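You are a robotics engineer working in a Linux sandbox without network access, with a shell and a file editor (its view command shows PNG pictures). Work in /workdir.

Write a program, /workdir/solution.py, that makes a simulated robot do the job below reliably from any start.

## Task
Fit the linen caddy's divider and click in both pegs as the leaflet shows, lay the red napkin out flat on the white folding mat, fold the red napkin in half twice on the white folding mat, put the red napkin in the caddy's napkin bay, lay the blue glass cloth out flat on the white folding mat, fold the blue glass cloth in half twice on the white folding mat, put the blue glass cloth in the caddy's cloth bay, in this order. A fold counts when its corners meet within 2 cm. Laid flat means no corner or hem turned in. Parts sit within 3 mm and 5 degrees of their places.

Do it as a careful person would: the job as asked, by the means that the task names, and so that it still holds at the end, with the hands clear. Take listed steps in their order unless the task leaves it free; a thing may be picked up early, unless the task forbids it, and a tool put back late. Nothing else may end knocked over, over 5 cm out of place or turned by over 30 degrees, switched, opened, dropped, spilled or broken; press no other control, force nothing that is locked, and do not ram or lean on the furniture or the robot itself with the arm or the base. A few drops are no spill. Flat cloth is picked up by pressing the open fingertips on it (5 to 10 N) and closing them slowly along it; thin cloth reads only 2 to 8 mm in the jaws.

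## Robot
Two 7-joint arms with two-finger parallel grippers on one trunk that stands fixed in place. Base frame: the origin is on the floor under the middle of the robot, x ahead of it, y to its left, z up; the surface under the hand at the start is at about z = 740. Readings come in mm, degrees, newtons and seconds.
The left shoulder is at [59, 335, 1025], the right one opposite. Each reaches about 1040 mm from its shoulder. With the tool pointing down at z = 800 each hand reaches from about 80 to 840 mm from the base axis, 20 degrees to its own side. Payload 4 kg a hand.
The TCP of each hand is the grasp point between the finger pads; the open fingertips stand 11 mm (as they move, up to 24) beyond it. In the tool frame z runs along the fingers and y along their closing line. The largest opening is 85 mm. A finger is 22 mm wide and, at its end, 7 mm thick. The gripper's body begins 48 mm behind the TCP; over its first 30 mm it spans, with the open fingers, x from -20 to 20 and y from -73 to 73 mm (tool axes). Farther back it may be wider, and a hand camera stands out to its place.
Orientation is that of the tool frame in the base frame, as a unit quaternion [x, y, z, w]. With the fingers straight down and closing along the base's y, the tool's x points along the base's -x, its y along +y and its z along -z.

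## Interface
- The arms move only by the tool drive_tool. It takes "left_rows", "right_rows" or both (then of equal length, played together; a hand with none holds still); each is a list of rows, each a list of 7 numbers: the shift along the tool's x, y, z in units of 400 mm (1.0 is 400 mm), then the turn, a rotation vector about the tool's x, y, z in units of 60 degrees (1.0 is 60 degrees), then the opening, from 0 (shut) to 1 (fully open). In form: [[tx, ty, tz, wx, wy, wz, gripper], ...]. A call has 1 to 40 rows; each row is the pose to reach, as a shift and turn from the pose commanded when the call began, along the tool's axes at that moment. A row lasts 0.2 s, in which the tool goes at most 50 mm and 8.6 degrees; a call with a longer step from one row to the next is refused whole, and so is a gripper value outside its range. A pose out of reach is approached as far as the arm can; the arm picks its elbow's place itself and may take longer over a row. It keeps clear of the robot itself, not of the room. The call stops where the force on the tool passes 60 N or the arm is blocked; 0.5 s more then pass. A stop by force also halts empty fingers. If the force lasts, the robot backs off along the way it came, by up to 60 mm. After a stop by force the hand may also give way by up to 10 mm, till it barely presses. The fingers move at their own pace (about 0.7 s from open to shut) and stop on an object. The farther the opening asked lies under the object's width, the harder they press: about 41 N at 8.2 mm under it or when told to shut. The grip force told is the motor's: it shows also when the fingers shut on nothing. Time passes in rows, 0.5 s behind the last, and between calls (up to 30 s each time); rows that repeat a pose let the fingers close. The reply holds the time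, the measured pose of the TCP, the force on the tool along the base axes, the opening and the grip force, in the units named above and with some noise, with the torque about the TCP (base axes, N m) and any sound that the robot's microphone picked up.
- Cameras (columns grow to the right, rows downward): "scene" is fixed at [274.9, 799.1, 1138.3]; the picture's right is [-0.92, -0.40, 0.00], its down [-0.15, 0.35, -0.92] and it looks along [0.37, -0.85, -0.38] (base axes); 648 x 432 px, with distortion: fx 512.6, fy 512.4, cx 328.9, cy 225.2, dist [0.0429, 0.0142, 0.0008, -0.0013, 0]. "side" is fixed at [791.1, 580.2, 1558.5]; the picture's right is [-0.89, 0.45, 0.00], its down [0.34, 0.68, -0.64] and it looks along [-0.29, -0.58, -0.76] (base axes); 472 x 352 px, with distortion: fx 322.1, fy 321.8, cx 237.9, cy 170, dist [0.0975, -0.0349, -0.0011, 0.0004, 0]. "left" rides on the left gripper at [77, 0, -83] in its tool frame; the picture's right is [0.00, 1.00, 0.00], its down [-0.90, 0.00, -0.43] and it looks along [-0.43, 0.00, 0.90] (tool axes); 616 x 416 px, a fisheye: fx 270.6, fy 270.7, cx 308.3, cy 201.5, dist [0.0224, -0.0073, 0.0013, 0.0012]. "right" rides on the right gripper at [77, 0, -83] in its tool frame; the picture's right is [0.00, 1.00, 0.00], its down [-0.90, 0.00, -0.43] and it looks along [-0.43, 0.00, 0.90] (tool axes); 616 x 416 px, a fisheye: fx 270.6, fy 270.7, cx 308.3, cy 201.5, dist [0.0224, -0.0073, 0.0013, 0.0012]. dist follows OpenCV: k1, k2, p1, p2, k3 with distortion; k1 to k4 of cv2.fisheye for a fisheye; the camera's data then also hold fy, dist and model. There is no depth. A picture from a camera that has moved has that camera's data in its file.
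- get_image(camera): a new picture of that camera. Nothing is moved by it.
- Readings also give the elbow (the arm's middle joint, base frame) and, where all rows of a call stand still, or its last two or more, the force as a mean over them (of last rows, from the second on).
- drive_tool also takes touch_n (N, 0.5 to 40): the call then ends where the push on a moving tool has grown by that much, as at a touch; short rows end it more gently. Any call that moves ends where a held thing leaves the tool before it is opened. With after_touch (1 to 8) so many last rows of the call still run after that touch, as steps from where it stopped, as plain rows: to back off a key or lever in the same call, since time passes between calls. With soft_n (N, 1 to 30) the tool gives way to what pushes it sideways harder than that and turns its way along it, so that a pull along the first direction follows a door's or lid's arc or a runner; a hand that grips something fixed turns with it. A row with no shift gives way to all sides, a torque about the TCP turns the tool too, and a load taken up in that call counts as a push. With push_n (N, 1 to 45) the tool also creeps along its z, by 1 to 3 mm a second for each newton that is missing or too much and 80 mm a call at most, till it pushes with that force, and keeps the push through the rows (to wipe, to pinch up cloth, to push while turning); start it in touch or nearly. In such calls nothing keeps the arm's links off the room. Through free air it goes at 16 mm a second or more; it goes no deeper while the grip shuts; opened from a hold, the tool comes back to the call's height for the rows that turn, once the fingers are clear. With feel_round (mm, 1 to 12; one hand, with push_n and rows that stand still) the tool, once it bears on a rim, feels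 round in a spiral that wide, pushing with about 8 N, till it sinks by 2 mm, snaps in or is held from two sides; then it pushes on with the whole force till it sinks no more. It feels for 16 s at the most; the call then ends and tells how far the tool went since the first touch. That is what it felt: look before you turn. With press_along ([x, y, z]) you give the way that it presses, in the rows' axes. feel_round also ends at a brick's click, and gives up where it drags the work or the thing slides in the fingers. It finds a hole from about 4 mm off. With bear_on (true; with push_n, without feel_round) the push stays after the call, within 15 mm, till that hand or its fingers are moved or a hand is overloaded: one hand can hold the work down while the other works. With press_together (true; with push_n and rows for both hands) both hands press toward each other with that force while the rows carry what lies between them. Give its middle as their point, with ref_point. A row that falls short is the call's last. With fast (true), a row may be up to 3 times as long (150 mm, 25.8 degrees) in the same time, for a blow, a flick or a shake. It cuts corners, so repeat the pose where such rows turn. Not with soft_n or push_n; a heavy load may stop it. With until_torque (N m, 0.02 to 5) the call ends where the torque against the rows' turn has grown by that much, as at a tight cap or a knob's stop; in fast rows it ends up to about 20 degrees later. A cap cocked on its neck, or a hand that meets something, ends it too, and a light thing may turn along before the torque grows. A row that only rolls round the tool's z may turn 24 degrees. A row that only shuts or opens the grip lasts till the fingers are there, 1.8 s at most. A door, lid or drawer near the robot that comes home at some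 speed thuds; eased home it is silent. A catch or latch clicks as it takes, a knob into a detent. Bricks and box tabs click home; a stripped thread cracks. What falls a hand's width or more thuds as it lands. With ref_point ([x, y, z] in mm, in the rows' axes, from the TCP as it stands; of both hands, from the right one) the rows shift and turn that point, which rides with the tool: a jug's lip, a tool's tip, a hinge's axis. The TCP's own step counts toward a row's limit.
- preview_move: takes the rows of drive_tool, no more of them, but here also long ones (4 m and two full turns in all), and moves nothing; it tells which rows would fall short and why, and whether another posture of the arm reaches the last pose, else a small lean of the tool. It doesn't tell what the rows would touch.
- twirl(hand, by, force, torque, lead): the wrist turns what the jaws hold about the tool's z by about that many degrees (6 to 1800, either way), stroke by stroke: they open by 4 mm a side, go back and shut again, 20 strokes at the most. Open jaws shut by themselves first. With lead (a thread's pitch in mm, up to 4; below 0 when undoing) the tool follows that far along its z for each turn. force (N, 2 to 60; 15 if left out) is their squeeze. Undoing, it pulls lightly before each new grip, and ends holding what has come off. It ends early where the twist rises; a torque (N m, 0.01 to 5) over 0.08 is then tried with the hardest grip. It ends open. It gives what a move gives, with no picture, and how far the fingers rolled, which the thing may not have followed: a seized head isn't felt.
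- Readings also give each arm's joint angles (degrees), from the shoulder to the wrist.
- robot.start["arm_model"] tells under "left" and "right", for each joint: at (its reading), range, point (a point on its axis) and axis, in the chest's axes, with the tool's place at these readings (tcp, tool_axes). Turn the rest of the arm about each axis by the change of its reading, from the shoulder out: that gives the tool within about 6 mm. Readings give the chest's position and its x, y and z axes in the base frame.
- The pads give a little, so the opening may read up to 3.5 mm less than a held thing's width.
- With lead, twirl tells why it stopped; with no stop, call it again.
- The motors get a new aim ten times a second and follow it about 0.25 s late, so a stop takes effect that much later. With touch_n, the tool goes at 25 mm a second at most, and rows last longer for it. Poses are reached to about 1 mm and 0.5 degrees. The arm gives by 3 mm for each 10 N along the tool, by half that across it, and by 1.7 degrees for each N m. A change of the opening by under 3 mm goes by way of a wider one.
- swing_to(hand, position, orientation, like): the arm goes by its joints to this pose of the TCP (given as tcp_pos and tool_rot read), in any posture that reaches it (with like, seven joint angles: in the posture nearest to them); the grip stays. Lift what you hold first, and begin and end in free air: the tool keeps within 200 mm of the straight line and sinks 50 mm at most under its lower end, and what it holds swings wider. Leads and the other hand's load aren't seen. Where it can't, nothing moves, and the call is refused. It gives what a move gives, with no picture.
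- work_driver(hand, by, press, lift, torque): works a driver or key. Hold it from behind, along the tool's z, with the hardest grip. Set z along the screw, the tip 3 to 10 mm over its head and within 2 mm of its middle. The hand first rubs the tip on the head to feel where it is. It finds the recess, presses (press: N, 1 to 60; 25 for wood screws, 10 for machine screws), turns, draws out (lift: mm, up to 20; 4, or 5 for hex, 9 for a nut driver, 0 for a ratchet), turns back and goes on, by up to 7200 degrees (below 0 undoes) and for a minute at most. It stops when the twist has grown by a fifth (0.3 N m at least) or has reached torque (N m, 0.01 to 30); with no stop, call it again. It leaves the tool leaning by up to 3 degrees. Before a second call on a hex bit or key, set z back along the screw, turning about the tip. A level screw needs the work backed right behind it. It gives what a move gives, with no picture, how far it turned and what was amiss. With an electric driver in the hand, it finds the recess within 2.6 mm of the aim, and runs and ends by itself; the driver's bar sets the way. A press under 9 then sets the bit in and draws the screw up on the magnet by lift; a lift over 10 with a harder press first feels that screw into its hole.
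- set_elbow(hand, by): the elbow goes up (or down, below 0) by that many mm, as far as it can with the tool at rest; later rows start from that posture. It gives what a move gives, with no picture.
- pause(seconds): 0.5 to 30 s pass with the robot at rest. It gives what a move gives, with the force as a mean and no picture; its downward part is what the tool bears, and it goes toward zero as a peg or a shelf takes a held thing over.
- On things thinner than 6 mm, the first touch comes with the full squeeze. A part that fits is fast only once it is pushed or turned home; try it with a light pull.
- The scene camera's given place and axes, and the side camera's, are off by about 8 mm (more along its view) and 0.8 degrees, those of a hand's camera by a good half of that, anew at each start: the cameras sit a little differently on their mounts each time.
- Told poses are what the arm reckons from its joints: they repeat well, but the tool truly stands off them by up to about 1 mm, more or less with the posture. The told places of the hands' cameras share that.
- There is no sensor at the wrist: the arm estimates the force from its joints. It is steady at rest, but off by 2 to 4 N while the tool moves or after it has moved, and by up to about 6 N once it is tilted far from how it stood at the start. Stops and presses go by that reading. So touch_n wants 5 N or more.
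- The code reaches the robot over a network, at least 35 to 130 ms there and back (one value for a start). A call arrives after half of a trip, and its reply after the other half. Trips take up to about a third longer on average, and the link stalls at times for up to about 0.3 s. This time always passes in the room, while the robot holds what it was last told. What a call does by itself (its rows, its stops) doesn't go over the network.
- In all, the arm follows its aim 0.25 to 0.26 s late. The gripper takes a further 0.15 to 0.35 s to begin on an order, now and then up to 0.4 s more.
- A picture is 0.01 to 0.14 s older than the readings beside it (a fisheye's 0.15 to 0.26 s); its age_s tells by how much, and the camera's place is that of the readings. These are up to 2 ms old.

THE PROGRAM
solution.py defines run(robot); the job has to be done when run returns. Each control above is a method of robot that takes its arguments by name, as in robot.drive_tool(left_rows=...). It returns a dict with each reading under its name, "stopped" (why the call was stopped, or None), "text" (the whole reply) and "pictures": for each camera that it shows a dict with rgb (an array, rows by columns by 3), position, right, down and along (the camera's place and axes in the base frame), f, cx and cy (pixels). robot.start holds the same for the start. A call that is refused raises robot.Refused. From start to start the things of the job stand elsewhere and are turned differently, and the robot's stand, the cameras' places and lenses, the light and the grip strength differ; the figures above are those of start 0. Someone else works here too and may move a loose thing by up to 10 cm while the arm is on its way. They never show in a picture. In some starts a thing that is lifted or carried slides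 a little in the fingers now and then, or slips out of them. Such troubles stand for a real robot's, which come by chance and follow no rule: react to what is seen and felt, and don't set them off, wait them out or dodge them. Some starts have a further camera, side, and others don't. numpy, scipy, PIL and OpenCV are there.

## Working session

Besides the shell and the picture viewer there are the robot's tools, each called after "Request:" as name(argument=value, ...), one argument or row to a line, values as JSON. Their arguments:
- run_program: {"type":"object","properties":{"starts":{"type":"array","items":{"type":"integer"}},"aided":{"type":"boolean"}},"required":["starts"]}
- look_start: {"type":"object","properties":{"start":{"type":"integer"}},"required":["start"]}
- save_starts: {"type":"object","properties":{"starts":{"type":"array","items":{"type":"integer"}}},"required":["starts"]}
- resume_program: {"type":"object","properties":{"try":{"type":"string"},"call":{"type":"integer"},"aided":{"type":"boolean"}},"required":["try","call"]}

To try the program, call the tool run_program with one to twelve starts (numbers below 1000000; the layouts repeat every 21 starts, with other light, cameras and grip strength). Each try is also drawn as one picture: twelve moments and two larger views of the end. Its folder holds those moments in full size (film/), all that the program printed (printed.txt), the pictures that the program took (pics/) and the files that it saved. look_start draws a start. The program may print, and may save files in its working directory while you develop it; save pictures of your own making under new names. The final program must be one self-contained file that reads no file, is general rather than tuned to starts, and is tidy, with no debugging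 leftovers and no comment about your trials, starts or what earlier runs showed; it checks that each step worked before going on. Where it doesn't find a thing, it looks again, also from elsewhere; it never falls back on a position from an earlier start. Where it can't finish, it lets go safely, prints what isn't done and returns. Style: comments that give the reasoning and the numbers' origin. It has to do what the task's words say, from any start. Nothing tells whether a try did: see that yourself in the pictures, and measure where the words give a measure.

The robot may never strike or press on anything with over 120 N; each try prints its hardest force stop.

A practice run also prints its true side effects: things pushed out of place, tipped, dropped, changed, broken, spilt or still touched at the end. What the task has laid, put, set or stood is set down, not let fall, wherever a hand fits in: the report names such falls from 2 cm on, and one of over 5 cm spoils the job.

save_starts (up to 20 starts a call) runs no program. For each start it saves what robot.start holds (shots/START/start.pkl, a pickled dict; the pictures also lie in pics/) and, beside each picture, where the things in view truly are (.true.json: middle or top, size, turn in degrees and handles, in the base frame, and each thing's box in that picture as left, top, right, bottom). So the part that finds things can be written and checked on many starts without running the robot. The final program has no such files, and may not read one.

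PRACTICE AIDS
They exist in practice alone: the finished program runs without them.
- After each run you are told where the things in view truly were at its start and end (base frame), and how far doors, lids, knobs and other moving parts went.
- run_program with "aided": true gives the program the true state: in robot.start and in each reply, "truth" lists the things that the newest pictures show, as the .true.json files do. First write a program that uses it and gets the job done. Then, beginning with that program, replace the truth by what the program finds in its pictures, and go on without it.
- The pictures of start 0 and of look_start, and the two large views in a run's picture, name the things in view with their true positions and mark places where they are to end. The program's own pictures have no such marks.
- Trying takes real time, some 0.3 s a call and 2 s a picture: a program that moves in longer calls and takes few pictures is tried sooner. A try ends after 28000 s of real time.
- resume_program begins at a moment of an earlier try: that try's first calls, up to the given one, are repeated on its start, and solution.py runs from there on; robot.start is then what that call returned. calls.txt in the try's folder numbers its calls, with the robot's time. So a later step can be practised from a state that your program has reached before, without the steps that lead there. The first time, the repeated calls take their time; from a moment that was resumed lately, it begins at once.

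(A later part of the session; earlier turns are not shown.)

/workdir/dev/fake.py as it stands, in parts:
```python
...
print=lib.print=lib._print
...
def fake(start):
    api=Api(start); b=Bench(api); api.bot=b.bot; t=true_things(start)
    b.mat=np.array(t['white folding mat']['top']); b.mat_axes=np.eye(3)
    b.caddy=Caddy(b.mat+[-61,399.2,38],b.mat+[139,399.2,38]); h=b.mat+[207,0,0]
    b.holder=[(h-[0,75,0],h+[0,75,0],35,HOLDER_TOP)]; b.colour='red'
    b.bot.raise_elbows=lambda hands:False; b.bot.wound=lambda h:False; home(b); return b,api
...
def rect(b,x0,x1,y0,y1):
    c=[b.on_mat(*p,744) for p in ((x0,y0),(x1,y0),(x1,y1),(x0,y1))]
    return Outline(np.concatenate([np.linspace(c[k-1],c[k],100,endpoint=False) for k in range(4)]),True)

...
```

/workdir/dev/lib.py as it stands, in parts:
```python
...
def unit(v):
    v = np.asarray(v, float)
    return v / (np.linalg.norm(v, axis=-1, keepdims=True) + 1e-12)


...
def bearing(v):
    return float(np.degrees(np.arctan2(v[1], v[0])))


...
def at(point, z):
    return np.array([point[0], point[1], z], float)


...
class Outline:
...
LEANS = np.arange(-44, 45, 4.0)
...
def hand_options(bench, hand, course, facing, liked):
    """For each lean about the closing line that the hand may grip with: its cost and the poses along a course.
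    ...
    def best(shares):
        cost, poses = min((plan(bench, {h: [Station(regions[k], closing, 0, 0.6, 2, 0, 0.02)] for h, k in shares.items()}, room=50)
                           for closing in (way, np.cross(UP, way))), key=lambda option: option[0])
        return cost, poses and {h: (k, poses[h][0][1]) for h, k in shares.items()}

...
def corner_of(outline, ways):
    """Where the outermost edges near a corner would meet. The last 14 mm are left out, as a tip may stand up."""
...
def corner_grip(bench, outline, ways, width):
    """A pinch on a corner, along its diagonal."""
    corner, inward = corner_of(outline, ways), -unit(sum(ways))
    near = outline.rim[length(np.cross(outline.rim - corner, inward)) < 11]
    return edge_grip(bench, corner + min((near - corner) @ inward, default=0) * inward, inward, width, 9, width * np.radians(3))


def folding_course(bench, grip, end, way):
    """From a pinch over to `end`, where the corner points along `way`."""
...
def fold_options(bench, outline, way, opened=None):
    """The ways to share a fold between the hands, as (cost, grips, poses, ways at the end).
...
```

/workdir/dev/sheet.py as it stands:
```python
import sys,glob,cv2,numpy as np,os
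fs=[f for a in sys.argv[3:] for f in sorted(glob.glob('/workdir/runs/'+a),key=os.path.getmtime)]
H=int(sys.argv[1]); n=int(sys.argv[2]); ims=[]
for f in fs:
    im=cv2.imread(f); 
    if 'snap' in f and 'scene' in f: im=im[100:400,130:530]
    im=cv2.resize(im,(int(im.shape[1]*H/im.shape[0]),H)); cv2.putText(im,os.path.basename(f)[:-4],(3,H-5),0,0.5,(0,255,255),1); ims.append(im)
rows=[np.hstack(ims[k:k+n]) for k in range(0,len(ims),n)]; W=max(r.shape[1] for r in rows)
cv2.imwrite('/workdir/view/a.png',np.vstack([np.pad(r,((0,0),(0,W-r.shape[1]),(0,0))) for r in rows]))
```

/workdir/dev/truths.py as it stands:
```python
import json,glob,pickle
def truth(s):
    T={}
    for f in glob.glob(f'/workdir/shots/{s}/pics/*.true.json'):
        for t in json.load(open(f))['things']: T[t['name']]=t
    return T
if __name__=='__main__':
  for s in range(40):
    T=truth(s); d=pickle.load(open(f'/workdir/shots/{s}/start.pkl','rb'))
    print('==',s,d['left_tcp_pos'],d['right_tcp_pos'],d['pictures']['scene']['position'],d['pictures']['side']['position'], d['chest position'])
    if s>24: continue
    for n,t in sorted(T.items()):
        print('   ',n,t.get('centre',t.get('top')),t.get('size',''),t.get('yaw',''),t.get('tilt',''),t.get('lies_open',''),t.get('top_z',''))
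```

View /workdir/view/b.png

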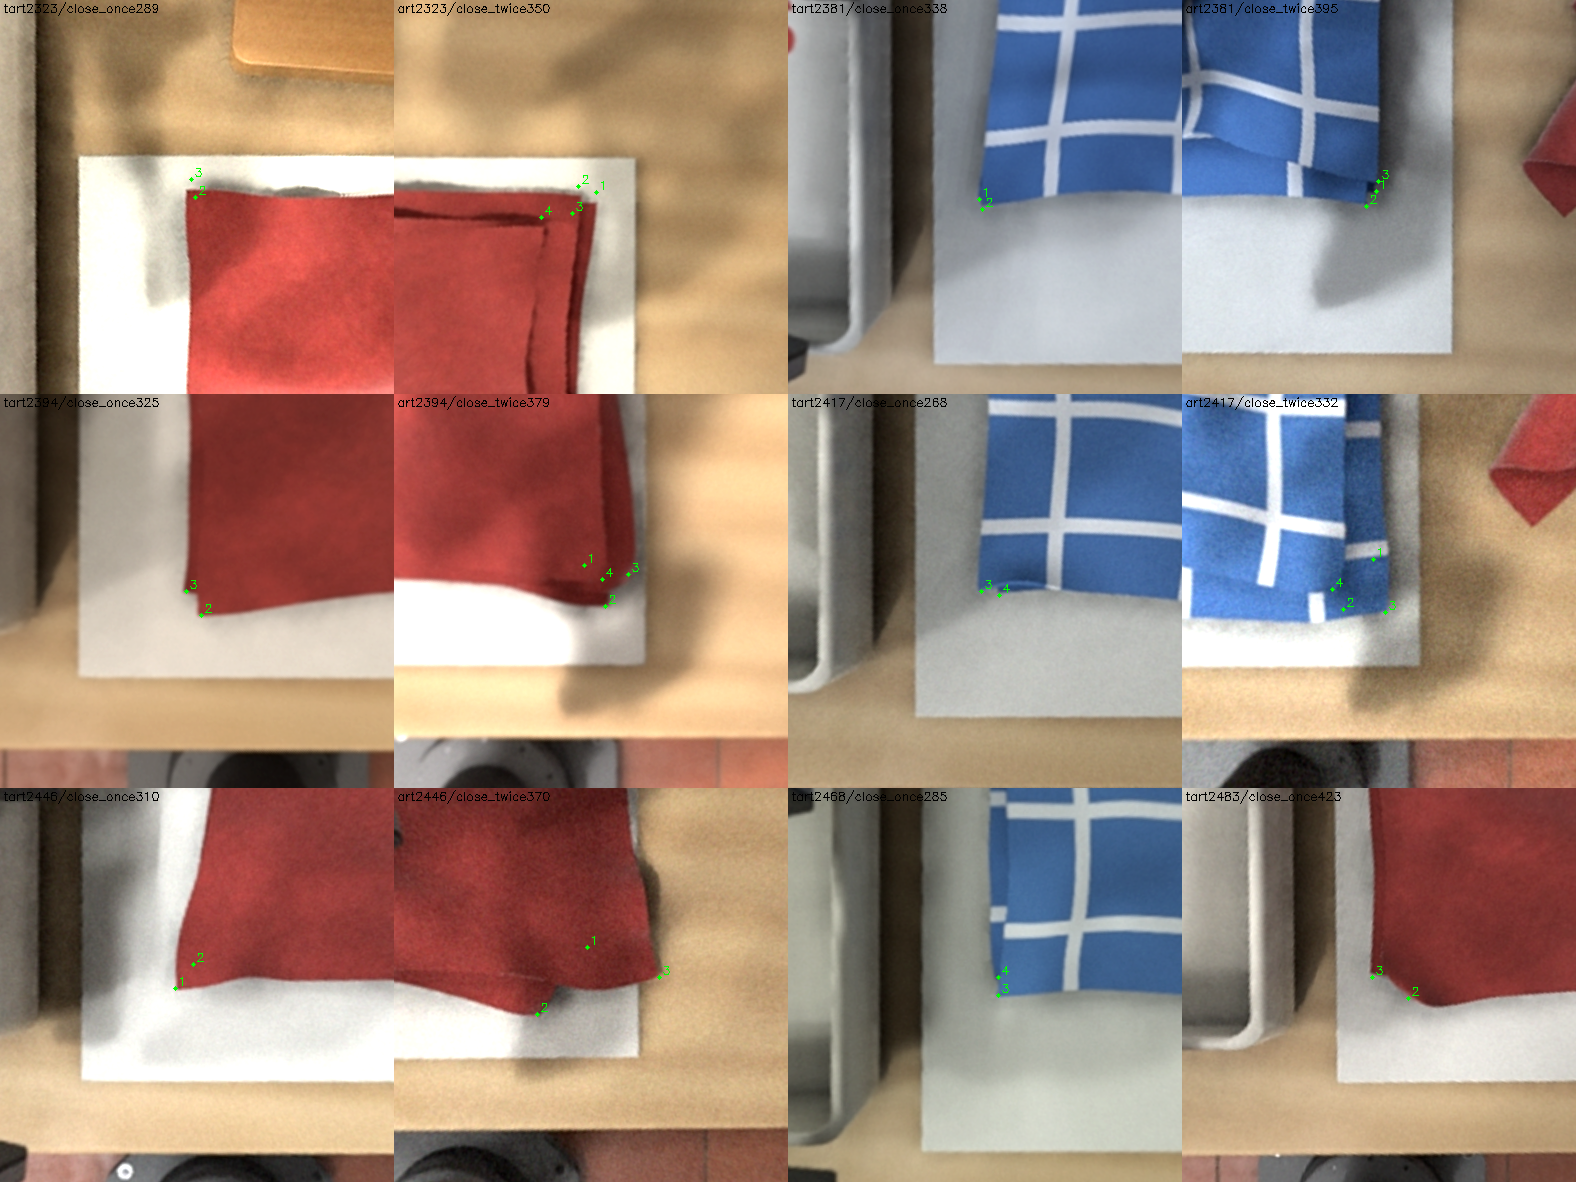

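View /workdir/view/a.png

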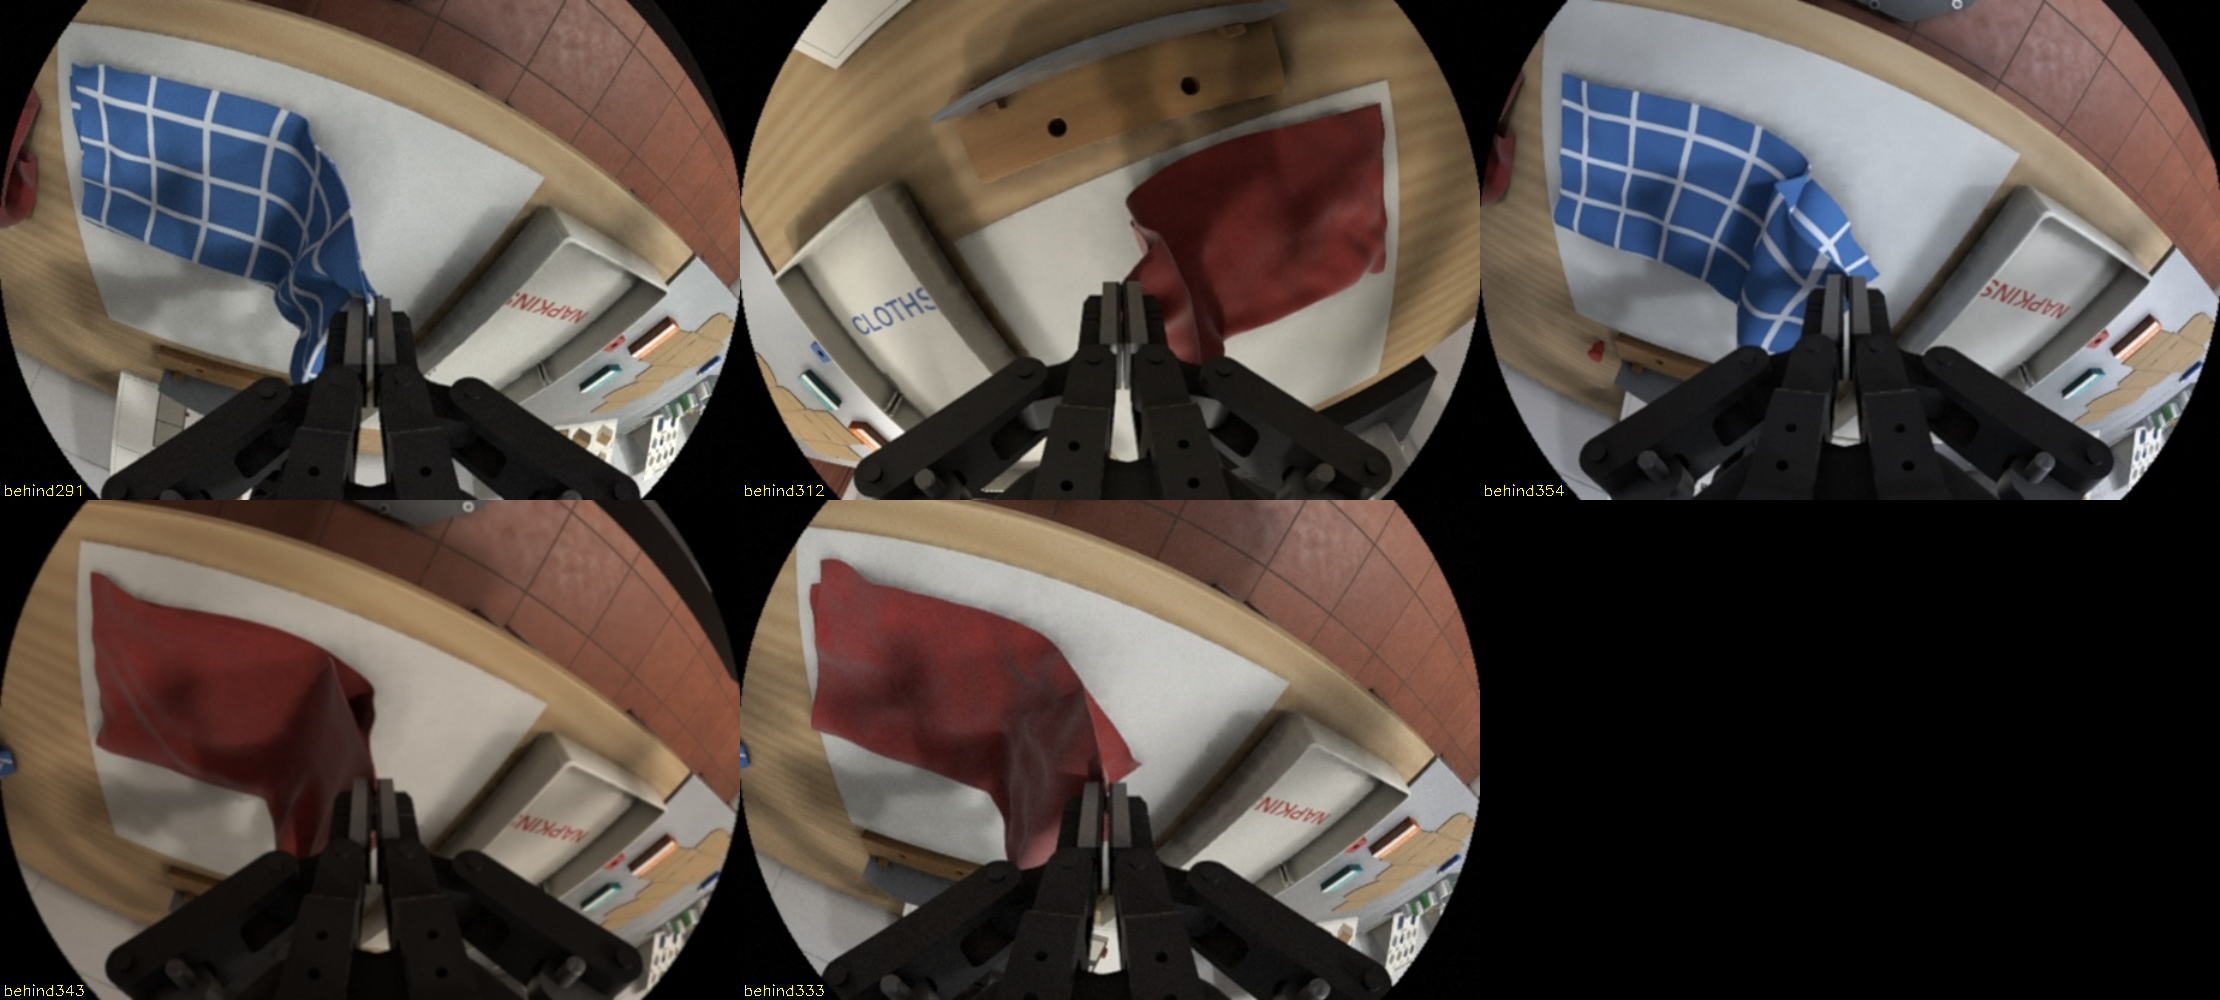

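```bash
cd /workdir/dev && cat > f12.py <<'EOF'
from fake import *
x,y=np.eye(3)[:2]
for s in (1,3,16,13,0,8,4,14,17,5,10,11):
  b,api=fake(s); print('== mat',b.mat[:2])
  for first,second in ((x,-y),(-x,-y),(x,y),(-x,y)):
    o=rect(b,0,149,-155,143) if first[0]>0 else rect(b,-149,0,-155,143); out=''
    for hands in (('left','right'),('right','left')):
        out+=' | '+hands[0][0]+hands[1][0]
        for h,side,W,t in zip(hands,(first,-first),(32,40),(16,30)):
            g=corner_grip(b,o,(-second,side),W); w=unit(second+side); end=corner_of(o,(second,side))-t*w
            course=folding_course(b,g,at(end,747),w); best=[]
            if W==40: course[0]=course[0]._replace(care=0.02)
            for f in (1,-1):
                ops=hand_options(b,h,course,f,None); k=int(np.argmin([c for c,_ in ops])); best.append('%d@%d(%d)'%(ops[k][0],LEANS[k],ops[11][0]))
            out+=' '+','.join(best)
    print(round(bearing(first)),round(bearing(second)),out, ' => ',[np.round(o[0]).item() for o in fold_options(b,o,second,first)])
EOF
python3 f12.py; cd ..; for d in runs/072_start2271 runs/072_start2293 runs/072_start2372; do echo == $d; grep -v "CHECKPOINT\|TRUTH\|^   q \|ways\|share\|elbow" $d/log.txt | cut -c1-170 | head -70; done
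```

```text
== mat [ 398. -135.]
0 -90  | lr 35@0(35),152@-12(225) 4@0(4),156@-12(220) | rl 0@0(0),53@-4(55) 3@0(3),16@-8(18)  =>  [557.0, 19.0]
-180 -90  | lr 13@4(30),23@-4(43) 0@0(0),63@0(63) | rl 20@-4(21),68@0(68) 12@0(12),226@-12(280)  =>  [inf, 91.0]
0 90  | lr 303@0(303),240@-4(242) 32@-24(78),5@-8(51) | rl 60@0(60),1@0(1) 30@-24(75),8@0(8)  =>  [273.0, 31.0]
-180 90  | lr 30@0(30),15@0(15) 90@0(90),2@-4(4) | rl 308@8(559),83@-20(445) 46@0(46),0@0(0)  =>  [185.0, 314.0]
== mat [448. -35.]
0 -90  | lr 23@0(23),128@8(189) 4@0(4),116@-20(192) | rl 0@0(0),77@0(77) 0@0(0),19@-12(22)  =>  [146.0, 27.0]
-180 -90  | lr 51@-12(81),55@-16(93) 0@0(0),58@-4(59) | rl 12@0(12),51@-4(61) 5@0(5),102@-4(146)  =>  [388.0, 58.0]
0 90  | lr 191@-4(191),119@0(119) 22@-4(25),0@0(0) | rl 103@0(103),12@0(12) 42@-20(149),4@0(4)  =>  [166.0, 87.0]
-180 90  | lr 41@-4(43),16@0(16) 65@-4(68),1@0(1) | rl 91@12(151),48@-16(139) 53@-8(54),0@0(0)  =>  [43.0, 98.0]
== mat [447.  15.]
0 -90  | lr 16@0(16),116@-8(169) 4@0(4),61@-20(164) | rl 51@0(51),123@-4(125) 0@0(0),20@-8(23)  =>  [78.0, 96.0]
-180 -90  | lr 61@-12(119),80@-20(130) 0@0(0),55@-8(56) | rl 12@0(12),44@-4(45) 1@0(1),87@-4(91)  =>  [80.0, 46.0]
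0 90  | lr 88@-4(92),17@0(17) 19@-12(23),0@0(0) | rl 103@-8(172),20@0(20) 80@-20(173),4@0(4)  =>  [58.0, 157.0]
-180 90  | lr 45@-4(46),17@0(17) 80@0(80),2@0(2) | rl 72@-16(118),48@-16(107) 54@-28(57),0@0(0)  =>  [47.0, 73.0]
== mat [ 448. -135.]
0 -90  | lr 44@0(44),190@-8(295) 3@0(3),223@-20(263) | rl 0@0(0),84@0(84) 5@0(5),19@-8(22)  =>  [477.0, 23.0]
-180 -90  | lr 2@0(2),15@0(15) 0@0(0),66@-4(67) | rl 11@0(11),80@-4(116) 16@0(16),151@-12(237)  =>  [inf, 111.0]
0 90  | lr 407@0(407),341@0(341) 32@0(32),1@0(1) | rl 64@-4(65),4@0(4) 36@-28(115),10@4(52)  =>  [382.0, 41.0]
-180 90  | lr 32@-4(32),14@0(14) 66@-4(68),0@0(0) | rl 139@8(205),47@-12(174) 87@16(108),20@-20(58)  =>  [35.0, 160.0]
== mat [498. -35.]
0 -90  | lr 34@0(34),173@-12(209) 3@0(3),157@-24(229) | rl 68@4(73),145@-8(156) 1@0(1),22@-12(27)  =>  [inf, 259.0]
-180 -90  | lr 15@-8(36),39@8(51) 0@0(0),63@-8(65) | rl 7@0(7),59@-8(108) 8@0(8),88@-12(132)  =>  [43.0, 69.0]
0 90  | lr 304@-4(307),231@0(231) 24@-12(30),0@0(0) | rl 139@-16(164),21@0(21) 68@-24(184),4@0(4)  =>  [310.0, 207.0]
-180 90  | lr 44@-8(71),14@0(14) 46@-28(71),1@0(1) | rl 57@8(99),28@-12(83) 59@-8(61),0@0(0)  =>  [47.0, 74.0]
== mat [498. -85.]
0 -90  | lr 44@0(44),206@8(241) 3@0(3),210@-24(287) | rl 1@0(1),88@0(88) 4@0(4),23@-12(26)  =>  [331.0, inf]
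-180 -90  | lr 1@0(1),16@0(16) 0@0(0),27@0(27) | rl 7@0(7),87@-8(136) 15@0(15),106@-4(130)  =>  [79.0, 112.0]
0 90  | lr 407@-4(408),337@0(337) 28@-8(34),0@0(0) | rl 83@-8(120),15@0(15) 51@-24(165),8@4(12)  =>  [435.0, 259.0]
-180 90  | lr 37@-4(53),13@0(13) 53@-32(79),0@0(0) | rl 66@8(121),28@-12(103) 76@4(78),11@-12(21)  =>  [40.0, 79.0]
== mat [ 498. -135.]
0 -90  | lr 55@0(55),198@-8(226) 2@0(2),201@-20(254) | rl 0@0(0),91@0(91) 8@4(8),22@-12(27)  =>  [inf, 46.0]
-180 -90  | lr 3@0(3),16@0(16) 0@0(0),66@-8(72) | rl 6@0(6),117@-8(169) 23@0(23),155@-12(242)  =>  [316.0, 150.0]
0 90  | lr 515@0(515),448@0(448) 33@-4(37),0@0(0) | rl 116@-8(140),10@0(10) 43@-28(166),12@8(133)  =>  [505.0, inf]
-180 90  | lr 34@-4(36),11@0(11) 50@-32(69),0@0(0) | rl 68@8(135),27@-8(111) 188@8(196),122@-16(141)  =>  [37.0, 191.0]
== mat [548. -35.]
0 -90  | lr 45@0(45),172@4(238) 2@0(2),224@-28(295) | rl 186@8(199),267@-8(284) 3@0(3),27@-16(33)  =>  [inf, inf]
-180 -90  | lr 0@0(0),18@0(18) 0@0(0),67@-8(70) | rl 5@0(5),96@-12(151) 15@0(15),74@-8(81)  =>  [27.0, 112.0]
0 90  | lr 421@-8(428),349@4(354) 29@-12(35),0@0(0) | rl 189@-20(212),31@0(31) 117@-28(218),4@0(4)  =>  [inf, inf]
-180 90  | lr 59@-12(110),12@0(12) 54@-8(60),7@0(7) | rl 29@4(50),5@-4(31) 71@0(71),5@0(5)  =>  [67.0, 79.0]
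== mat [ 547. -135.]
0 -90  | lr 67@0(67),181@-4(194) 2@0(2),159@-20(228) | rl 14@8(39),102@-8(134) 11@8(13),27@-12(33)  =>  [inf, inf]
-180 -90  | lr 4@0(4),18@0(18) 0@0(0),51@-8(78) | rl 4@0(4),170@-12(217) 30@0(30),148@-12(223)  =>  [75.0, 330.0]
0 90  | lr 626@-4(627),564@4(564) 36@-12(42),0@0(0) | rl 161@-4(164),17@0(17) 58@-32(252),17@16(219)  =>  [inf, inf]
-180 90  | lr 48@-8(74),10@0(10) 52@-12(57),0@0(0) | rl 48@4(80),12@-4(54) 288@4(288),223@-8(229)  =>  [51.0, 278.0]
== mat [ 548. -185.]
0 -90  | lr 85@4(150),255@-8(279) 1@0(1),119@-16(188) | rl 2@0(2),101@-4(102) 18@12(22),29@-16(37)  =>  [inf, inf]
-180 -90  | lr 9@0(9),21@0(21) 0@0(0),51@-8(82) | rl 4@0(4),230@-12(257) 44@0(44),196@-16(347)  =>  [150.0, 1096.0]
0 90  | lr 739@0(739),679@0(679) 43@-8(50),0@0(0) | rl 102@-12(139),13@0(13) 51@-32(369),21@20(342)  =>  [1044.0, inf]
-180 90  | lr 43@-8(141),22@8(118) 47@-12(52),0@0(0) | rl 49@4(88),5@-4(52) 407@8(411),344@-12(354)  =>  [48.0, 395.0]
== mat [598. -85.]
0 -90  | lr 75@8(145),170@-8(243) 1@0(1),144@-24(238) | rl 224@8(251),312@-8(340) 11@8(13),32@-16(38)  =>  [1162.0, inf]
-180 -90  | lr 2@0(2),22@0(22) 0@0(0),77@-8(80) | rl 4@0(4),190@-16(223) 30@0(30),112@-16(166)  =>  [58.0, 251.0]
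0 90  | lr 643@-4(649),576@4(582) 37@-12(46),0@0(0) | rl 188@-24(197),36@4(36) 147@-32(243),13@12(203)  =>  [inf, inf]
-180 90  | lr 88@-16(127),9@0(9) 67@-16(141),7@0(7) | rl 28@0(28),1@0(1) 284@0(284),216@0(216)  =>  [98.0, 324.0]
== mat [598. -35.]
0 -90  | lr 59@4(86),184@-4(213) 2@0(2),189@-28(271) | rl 310@8(331),393@-8(416) 6@4(7),32@-16(39)  =>  [inf, inf]
-180 -90  | lr 0@0(0),22@-4(22) 0@0(0),74@-8(76) | rl 4@0(4),147@-16(190) 22@0(22),99@-8(144)  =>  [59.0, 263.0]
0 90  | lr 542@-8(554),472@8(482) 35@-16(42),1@0(1) | rl 148@-4(151),43@4(44) 195@-32(295),9@8(96)  =>  [inf, inf]
-180 90  | lr 93@-20(148),9@0(9) 77@-12(102),11@0(11) | rl 25@0(25),0@0(0) 177@-4(180),109@0(109)  =>  [104.0, 188.0]
== runs/072_start2271
empty {'left': 0.0, 'right': 0.0}
mount left [ 2.4  2.7 -2.4  0.1  0.2  0.1]
mount right [ 1.9  2.3 -1.4 -0.   0.1 -0.1]
mat [448.  -33.8 742.   -0.    0.   90. ] 0.78
sockets 0.52 [387.5 365.1 780. ] [587.3 365.3 780. ] 1
red
LOOK 1 red area 0.25 box [162.6 186.4] whole True
 MOVE drag [0.8] [('c3', 40, 34, 'z-1')]
  pinched [('r', 'W42', 'lean0', 3.1)]  r:c0[11, -29, -12] r:c3[-36, -7, -16]
LOOK 2 red area 0.32 box [295.3 127. ] whole True
 MOVE pair 0.69 cost 35 [0.95, 0.8] [('c2', -2, 0, 'z9'), ('c3', 81, 40, 'z1')]
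  pinched [('l', 'W32', 'lean-3', 1.6), ('r', 'W42', 'lean-4', 2.1)]  l:c2[0, -1, 15] r:c3[-38, -42, -19]
  lay: held 12 [21.8 21.8] beyond True cost 28 flip True
LOOK 3 red area 0.33 box [330.9 143. ] whole True
LOOK 4 red area 0.32 box [330.3 141.6] whole True
 MOVE pair 0.58 cost 23 [0.95, 0.7] [('c2', 0, 1, 'z6'), ('c1', 53, 57, 'z23')]
  pinched [('l', 'W32', 'lean-3', 0.0), ('r', 'W45', 'lean0', 7.5)]  l:c2[-6, -17, -10] r:c1[-56, -22, 9]
  pinched [('l', 'W41', 'lean-3', 0.0)]  l:c2[-6, -23, -10] l:c1[24, 34, 11]
  pinched [('l', 'W50', 'lean-4', 0.0)]  l:c2[-10, 1, -1] l:c1[25, 28, 14]
Laying out the red cloth: the fingers missed the cloth.
LOOK 5 red area 0.31 box [309.4 142.3] whole True
 MOVE pair 0.77 cost 23 [0.95, 0.95] [('c2', 3, 4, 'z12'), ('c0', -3, -1, 'z4')]
  pinched [('l', 'W32', 'lean0', 1.6), ('r', 'W32', 'lean0', 1.6)]  l:c2[-15, -1, 8] l:c1[-5, -31, 5] r:c0[-1, 0, -1] r:c3[13, 39, -17]
 280:0.0 290:0.4 299:0.2 310:-0.1 319:0.1 330:0.2 340:-0.2 350:-0.0 360:0.8 370:0.2 380:1.2 391:1.0 400:1.5 409:1.7 419:2.4 429:2.6Laying out the red cloth: the cloth sli
LOOK 6 red area 0.29 box [141.8 250. ] whole True
 MOVE pair 0.34 cost 16 [0.8, 0.62] [('c2', -1, -3, 'z5'), ('c0', 41, 8, 'z38')]
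  pinched [('l', 'W42', 'lean0', 2.1), ('r', 'W48', 'lean0', 3.1)]  l:c2[-7, 0, -1] r:c0[-11, 0, -1]
  lay: held 22 [117. 117.] beyond False cost 11 flip False
LOOK 7 red area 0.40 box [181.8 384.6] whole True
 MOVE pair 0.78 cost 31 [0.8, 0.93] [('c2', 3, -10, 'z2'), ('c1', -2, 0, 'z1')]
  pinched [('l', 'W42', 'lean-3', 1.6), ('r', 'W32', 'lean-4', 1.6)]  l:c2[6, 0, -3] r:c1[2, 0, -1] r:c3[-16, -11, -17]
  (left the tool, going on)
 244:0.0 254:-0.6 264:-0.4 274:-0.8 285:-1.2 295:-1.6 304:-1.0 314:-0.4 325:-0.5 334:-0.8 343:-0.8 355:-0.4 365:-0.5 374:-0.7 385:-0.1 394:-0.8 404:-1.3 415:-1.5 425:-1.8
LOOK 8 red area 0.20 box [156.8 147.5] whole True
 MOVE pair 0.37 cost 31 [0.57, 0.8] [('c2', 19, 21, 'z7'), ('c0', 0, 3, 'z17')]
  pinched [('l', 'W49', 'lean-8', 2.9), ('r', 'W42', 'lean0', 2.3)]  l:c3[-30, -2, -18] l:c2[30, -20, -4] r:c0[-4, 1, -1]
  lay: held 22 [161.5 161.5] beyond False cost 22 flip True
LOOK 9 red area 0.36 box [280.9 141.3] whole True
SETBACK the red cloth won't lie flat
== runs/072_start2293
empty {'left': 0.0, 'right': 0.0}
mount left [ 7.   6.1  2.7  0.2 -0.2  0.2]
mount right [-0.1  5.3  3.   0.4  0.1  0.1]
mat [ 496.9 -135.7  742.     0.     0.    90. ] 0.65
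sockets 0.47 [436.7 263.6 780. ] [636. 264. 780.] 4
blue
LOOK 1 blue area 0.22 box [173.9 149.8] whole True
 MOVE drag [0.79] [('c1', 8, 8, 'z-1')]
  pinched [('r', 'W42', 'lean0', 2.9)]  r:c1[-4, 5, -9]
LOOK 2 blue area 0.40 box [124.8 303. ] whole True
 MOVE pair 0.56 cost 13 [0.95, 0.79] [('c2', 27, 6, 'z1'), ('c1', 24, 6, 'z5')]
  pinched [('l', 'W32', 'lean0', 1.9), ('r', 'W42', 'lean0', 2.4)]  l:c2[3, -2, -12] r:c1[-3, 0, -1]
  lay: held 14 [56.5 16.5] beyond True cost 23 flip False
LOOK 3 blue area 0.84 box [317.5 252.7] whole True
 MOVE pair 0.41 cost 88 [0.23, 0.95] [('c3', 12, -2, 'z20'), ('c0', -3, 0, 'z1')]
Laying out the blue cloth: the fingers caught on something hard.
LOOK 4 blue area 0.80 box [315.3 243.4] whole True
 MOVE pair 0.21 cost 20 [0.95, 0.79] [('c2', 57, -30, 'z1'), ('c1', 9, 5, 'z2')]
  pinched [('l', 'W32', 'lean-3', 1.9), ('r', 'W42', 'lean0', 3.1)]  l:c2[-31, 29, -15] r:c1[3, 0, 4]
  lay: held 22 [59.5 19.5] beyond True cost 23 flip False
LOOK 5 blue area 0.84 box [321.5 248.9] whole True
 MOVE pair 0.60 cost 70 [0.19, 0.95] [('c3', 15, -6, 'z29'), ('c0', -2, -1, 'z1')]
Laying out the blue cloth: the fingers caught on something hard.
LOOK 6 blue area 0.82 box [313.4 251. ] whole True
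 MOVE pair 0.24 cost 42 [0.24, 0.95] [('c3', 18, -2, 'z29'), ('c0', -2, 0, 'z1')]
  pinched [('l', 'W52', 'lean0', 0.0), ('r', 'W32', 'lean-3', 1.7)]  l:c3[-4, 3, -8] r:c0[1, 1, -1]
Laying out the blue cloth: the fingers missed the cloth.
LOOK 7 blue area 0.82 box [315.3 250.9] whole True
 MOVE pair 0.32 cost 43 [0.95, 0.15] [('c2', 58, -23, 'z1'), ('c3', 34, 17, 'z8')]
  pinched [('l', 'W32', 'lean-7', 1.9), ('r', 'W52', 'lean7', 2.9)]  l:c2[-19, 30, -16] r:c3[20, 7, -6]
  lay: held 21 [ 70. 110.] beyond False cost 19 flip True
LOOK 8 blue area 0.91 box [305.9 273.9] whole True
  flat? gaps [12.8  0.8 18.9 70.9] waves 51 short 31 area 0.91
 MOVE pair 0.50 cost 19 [0.62, 0.8] [('c1', 9, 15, 'z10'), ('c0', -1, 0, 'z6')]
  pinched [('l', 'W48', 'lean0', 1.9), ('r', 'W42', 'lean-7', 2.4)]  l:c1[-12, 2, 8] r:c0[-5, 0, 1]
 205:0.0 212:1.7 219:1.0 231:2.8 236:2.0 248:-4.4 266:-3.4 275:-4.1 285:-2.8 296:-3.0 305:-4.2 315:-3.5 325:-3.4 335:-4.2 345:-3.0 354:-4.0 365:-3.2 375:-3.2 385:-3.6 396
LOOK 9 blue area 0.25 box [175.6 153.2] whole True
SETBACK the blue cloth won't lie flat
== runs/072_start2372
empty {'left': 0.0, 'right': 0.0}
mount left [-0.5 -2.4  1.1  0.3 -0.2  0.5]
mount right [-0.4  1.4  6.  -0.1 -0.2  0.3]
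mat [ 496.9 -134.3  742.    -0.     0.    90. ] 0.7
sockets 0.49 [437.6 263.9 780. ] [636.7 263.2 780. ] 2
red
LOOK 1 red area 0.25 box [161.4 186.1] whole True
 MOVE drag [0.8] [('c3', 42, 34, 'z-1')]
  pinched [('r', 'W42', 'lean0', 3.3)]  r:c0[10, -31, -16] r:c3[-36, -9, -15]
LOOK 2 red area 0.40 box [287.6 165. ] whole True
 MOVE pair 0.69 cost 16 [0.95, 0.8] [('c2', -3, 1, 'z10'), ('c3', 110, 29, 'z1')]
  pinched [('l', 'W32', 'lean0', 0.0), ('r', 'W42', 'lean0', 2.3)]  l:c2[2, -24, 1] r:c3[-29, -72, -16]
  pinched [('l', 'W41', 'lean0', 3.3)]  l:c2[-10, 0, 13]
  lay: held 23 [14.2 14.2] beyond True cost 9 flip True
LOOK 3 red area 0.39 box [307.9 144.3] whole True
 MOVE pair 0.74 cost 18 [0.54, 0.95] [('c1', -2, -1, 'z1'), ('c0', 0, 4, 'z21')]
  pinched [('l', 'W50', 'lean0', 2.3), ('r', 'W32', 'lean0', 1.7)]  l:c1[6, 0, 5] r:c0[-8, 0, 18] r:c3[8, -37, -6]
  lay: held 13 [11.8 11.8] beyond True cost 12 flip True
LOOK 4 red area 0.49 box [190.5 318.8] whole True
 MOVE pair 0.53 cost 17 [0.59, 0.95] [('c3', 28, -22, 'z26'), ('c0', -4, -1, 'z1')]
  pinched [('l', 'W48', 'lean0', 2.0), ('r', 'W32', 'lean0', 2.0)]  l:c3[29, -7, 34] r:c0[1, -1, 0]
 253:0.0 262:0.5 271:2.6 278:-1.1 292:1.3 299:-0.6 313:2.0  (left the tool, going on)
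 319:-3.9 328:-2.2 339:-1.2 349:-2.4 358:-1.6 368:-2.1 378:-2.1 388:-1.4 398:-2.4 408:-1.9 419:-1.8 428:-1.8Laying out the red cloth: the cloth slid from the fingers.
LOOK 5 red area 0.29 box [199.3 163.1] whole True
 MOVE pair 0.25 cost 17 [0.8, 0.11] [('c2', 0, 9, 'z1'), ('c0', 69, 6, 'z9')]
  pinched [('l', 'W42', 'lean0', 2.3), ('r', 'W52', 'lean0', 2.0)]  l:c2[18, 0, 9] r:c0[-5, -26, -7]
  lay: held 13 [44.7 44.7] beyond False cost 17 flip True
LOOK 6 red area 0.54 box [264.7 242.7] whole True
 MOVE pair 0.59 cost 22 [0.8, 0.79] [('c2', 0, -10, 'z19'), ('c1', 1, 1, 'z1')]
  pinched [('l', 'W42', 'lean0', 2.0), ('r', 'W42', 'lean0', 2.0)]  l:c2[-20, -11, 16] r:c1[2, 0, 0]
  lay: held 12 [30. 30.] beyond False cost 6 flip True
LOOK 7 red area 0.81 box [290.9 296. ] whole True
 MOVE pair 0.51 cost 20 [0.29, 0.91] [('c3', 4, 5, 'z17'), ('c0', 2, 7, 'z1')]
  pinched [('l', 'W52', 'lean0', 2.6), ('r', 'W32', 'lean-8', 0.0)]  l:c3[-4, 0, 15] r:c0[-10, 9, -13]
  pinched [('r', 'W41', 'lean-7', 0.7)]  r:c0[-15, 20, -6]
  pinched [('r', 'W50', 'lean-8', 0.0)]  r:c0[-17, 18, -12]
Laying out the red cloth: the fingers missed the cloth.
LOOK 8 red area 0.78 box [297.1 282.5] whole True
SETBACK the red cloth won't lie flat
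```

```bash
cd /workdir && grep -A12 "^LOOK 7" runs/072_start2271/log.txt | cut -c1-330; grep -A12 "^LOOK 8" runs/072_start2293/log.txt | cut -c1-330;  grep -A12 "^LOOK 4" runs/072_start2372/log.txt | cut -c1-330; grep -n "left the tool" runs/072_start2271/calls.txt | head; sed -n 120,135p runs/072_start2271/calls.txt | cut -c1-250; python3 dev/sheet.py 200 9 '072*2271/look*.jpg' '072*2293/look*.jpg' '072*2372/look*.jpg'
```

```text
LOOK 7 red area 0.40 box [181.8 384.6] whole True
  TRUTH  t=268 [[89, -257, 9], [-56, -96, 1], [82, 119, 2], [-37, -110, 1]] open 0.4 top 24 d [217, 256, 259, 194, 377, 23]
 MOVE pair 0.78 cost 31 [0.8, 0.93] [('c2', 3, -10, 'z2'), ('c1', -2, 0, 'z1')]
   q hover {'l': [15, 46, -20, 90, 22, 43, 122], 'r': [18, 35, -24, 115, 32, 36, 31]}
  pinched [('l', 'W42', 'lean-3', 1.6), ('r', 'W32', 'lean-4', 1.6)]  l:c2[6, 0, -3] r:c1[2, 0, -1] r:c3[-16, -11, -17]
  (left the tool, going on)
 244:0.0 254:-0.6 264:-0.4 274:-0.8 285:-1.2 295:-1.6 304:-1.0 314:-0.4 325:-0.5 334:-0.8 343:-0.8 355:-0.4 365:-0.5 374:-0.7 385:-0.1 394:-0.8 404:-1.3 415:-1.5 425:-1.8Laying out the red cloth: the cloth slid from the fingers.
LOOK 8 red area 0.20 box [156.8 147.5] whole True
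  TRUTH  t=323 [[8, -147, 17], [111, -114, 18], [-18, -23, 7], [7, -77, 0]] open 0.21 top 62 d [108, 159, 60, 72, 127, 111]
 MOVE pair 0.37 cost 31 [0.57, 0.8] [('c2', 19, 21, 'z7'), ('c0', 0, 3, 'z17')]
   q hover {'l': [60, 44, 23, 94, -30, 41, -113], 'r': [21, 35, 2, 110, -4, 32, -62]}
  pinched [('l', 'W49', 'lean-8', 2.9), ('r', 'W42', 'lean0', 2.3)]  l:c3[-30, -2, -18] l:c2[30, -20, -4] r:c0[-4, 1, -1]
 94:0.0 104:1.0 113:3.5  TRUTH hanging span 107 t=350 [[-2, -51, 326], [-37, -79, 255], [34, 12, 74], [40, 79, 253]] open 0.13 top 349 d [83, 215, 191, 156, 262, 177]
LOOK 8 blue area 0.91 box [305.9 273.9] whole True
  TRUTH  t=316 [[-115, -197, 6], [-139, 23, 10], [87, 3, 6], [142, -115, 1]] open 0.87 top 24 d [222, 227, 131, 270, 285, 314]
  flat? gaps [12.8  0.8 18.9 70.9] waves 51 short 31 area 0.91
 MOVE pair 0.50 cost 19 [0.62, 0.8] [('c1', 9, 15, 'z10'), ('c0', -1, 0, 'z6')]
   q hover {'l': [45, 48, -24, 85, 27, 50, 17], 'r': [18, 33, 36, 125, -44, 42, 15]}
  pinched [('l', 'W48', 'lean0', 1.9), ('r', 'W42', 'lean-7', 2.4)]  l:c1[-12, 2, 8] r:c0[-5, 0, 1]
   elbow left 23 dt 1.7 [11, 26, -24, 74, -14, 67, 63]
 205:0.0 212:1.7 219:1.0 231:2.8 236:2.0 248:-4.4 266:-3.4 275:-4.1 285:-2.8 296:-3.0 305:-4.2 315:-3.5 325:-3.4 335:-4.2 345:-3.0 354:-4.0 365:-3.2 375:-3.2 385:-3.6 396:-3.0 404:-3.8 415:-3.7Laying out the blue cloth: the cloth slid from the fingers.
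LOOK 9 blue area 0.25 box [175.6 153.2] whole True
  TRUTH  t=370 [[35, 14, 21], [98, 80, 35], [43, 89, 1], [34, 49, 4]] open 0.25 top 43 d [92, 65, 41, 38, 78, 77]
SETBACK the blue cloth won't lie flat
LOOK 4 red area 0.49 box [190.5 318.8] whole True
  TRUTH  t=160 [[163, -163, 1], [152, 106, 12], [124, 154, 1], [-6, -1, 26]] open 0.49 top 30 d [270, 56, 205, 236, 320, 192]
 MOVE pair 0.53 cost 17 [0.59, 0.95] [('c3', 28, -22, 'z26'), ('c0', -4, -1, 'z1')]
   q hover {'l': [36, 55, -22, 70, 23, 57, 58], 'r': [1, 53, -2, 69, 0, 60, 40]}
  pinched [('l', 'W48', 'lean0', 2.0), ('r', 'W32', 'lean0', 2.0)]  l:c3[29, -7, 34] r:c0[1, -1, 0]
 253:0.0 262:0.5 271:2.6 278:-1.1 292:1.3 299:-0.6 313:2.0  (left the tool, going on)
 319:-3.9 328:-2.2 339:-1.2 349:-2.4 358:-1.6 368:-2.1 378:-2.1 388:-1.4 398:-2.4 408:-1.9 419:-1.8 428:-1.8Laying out the red cloth: the cloth slid from the fingers.
LOOK 5 red area 0.29 box [199.3 163.1] whole True
  TRUTH  t=212 [[40, 25, 9], [0, 52, 1], [9, 125, 1], [145, 37, 1]] open 0.28 top 59 d [48, 73, 161, 105, 105, 145]
 MOVE pair 0.25 cost 17 [0.8, 0.11] [('c2', 0, 9, 'z1'), ('c0', 69, 6, 'z9')]
   q hover {'l': [50, 49, 21, 81, -19, 51, -109], 'r': [10, 47, -13, 84, 9, 50, 6]}
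  pinched [('l', 'W42', 'lean0', 2.3), ('r', 'W52', 'lean0', 2.0)]  l:c2[18, 0, 9] r:c0[-5, -26, -7]
 124:0.0 133:0.2 143:0.3 154:-0.3 163:0.6 173:1.1 183:0.0 192:0.4 202:0.6 214:1.2 222:1.6 232:2.5 240:5.2  TRUTH hanging span 232 t=249 [[37, -119, 232], [-10, -33, 143], [-2, 138, 323], [25, -59, 276]] open 0.17 top 357 d [132, 249, 205, 75, 276, 140]
120 241.4 s drive_tool
121 242.2 s drive_tool
122 243.1 s drive_tool
123 243.9 s drive_tool
124 244.7 s drive_tool
125 245.4 s drive_tool
126 246.2 s drive_tool
127 247.0 s drive_tool
128 247.8 s drive_tool
129 248.6 s drive_tool
130 249.3 s drive_tool
131 250.1 s drive_tool
132 250.9 s drive_tool
133 251.7 s drive_tool
134 252.5 s drive_tool
135 253.3 s drive_tool
```

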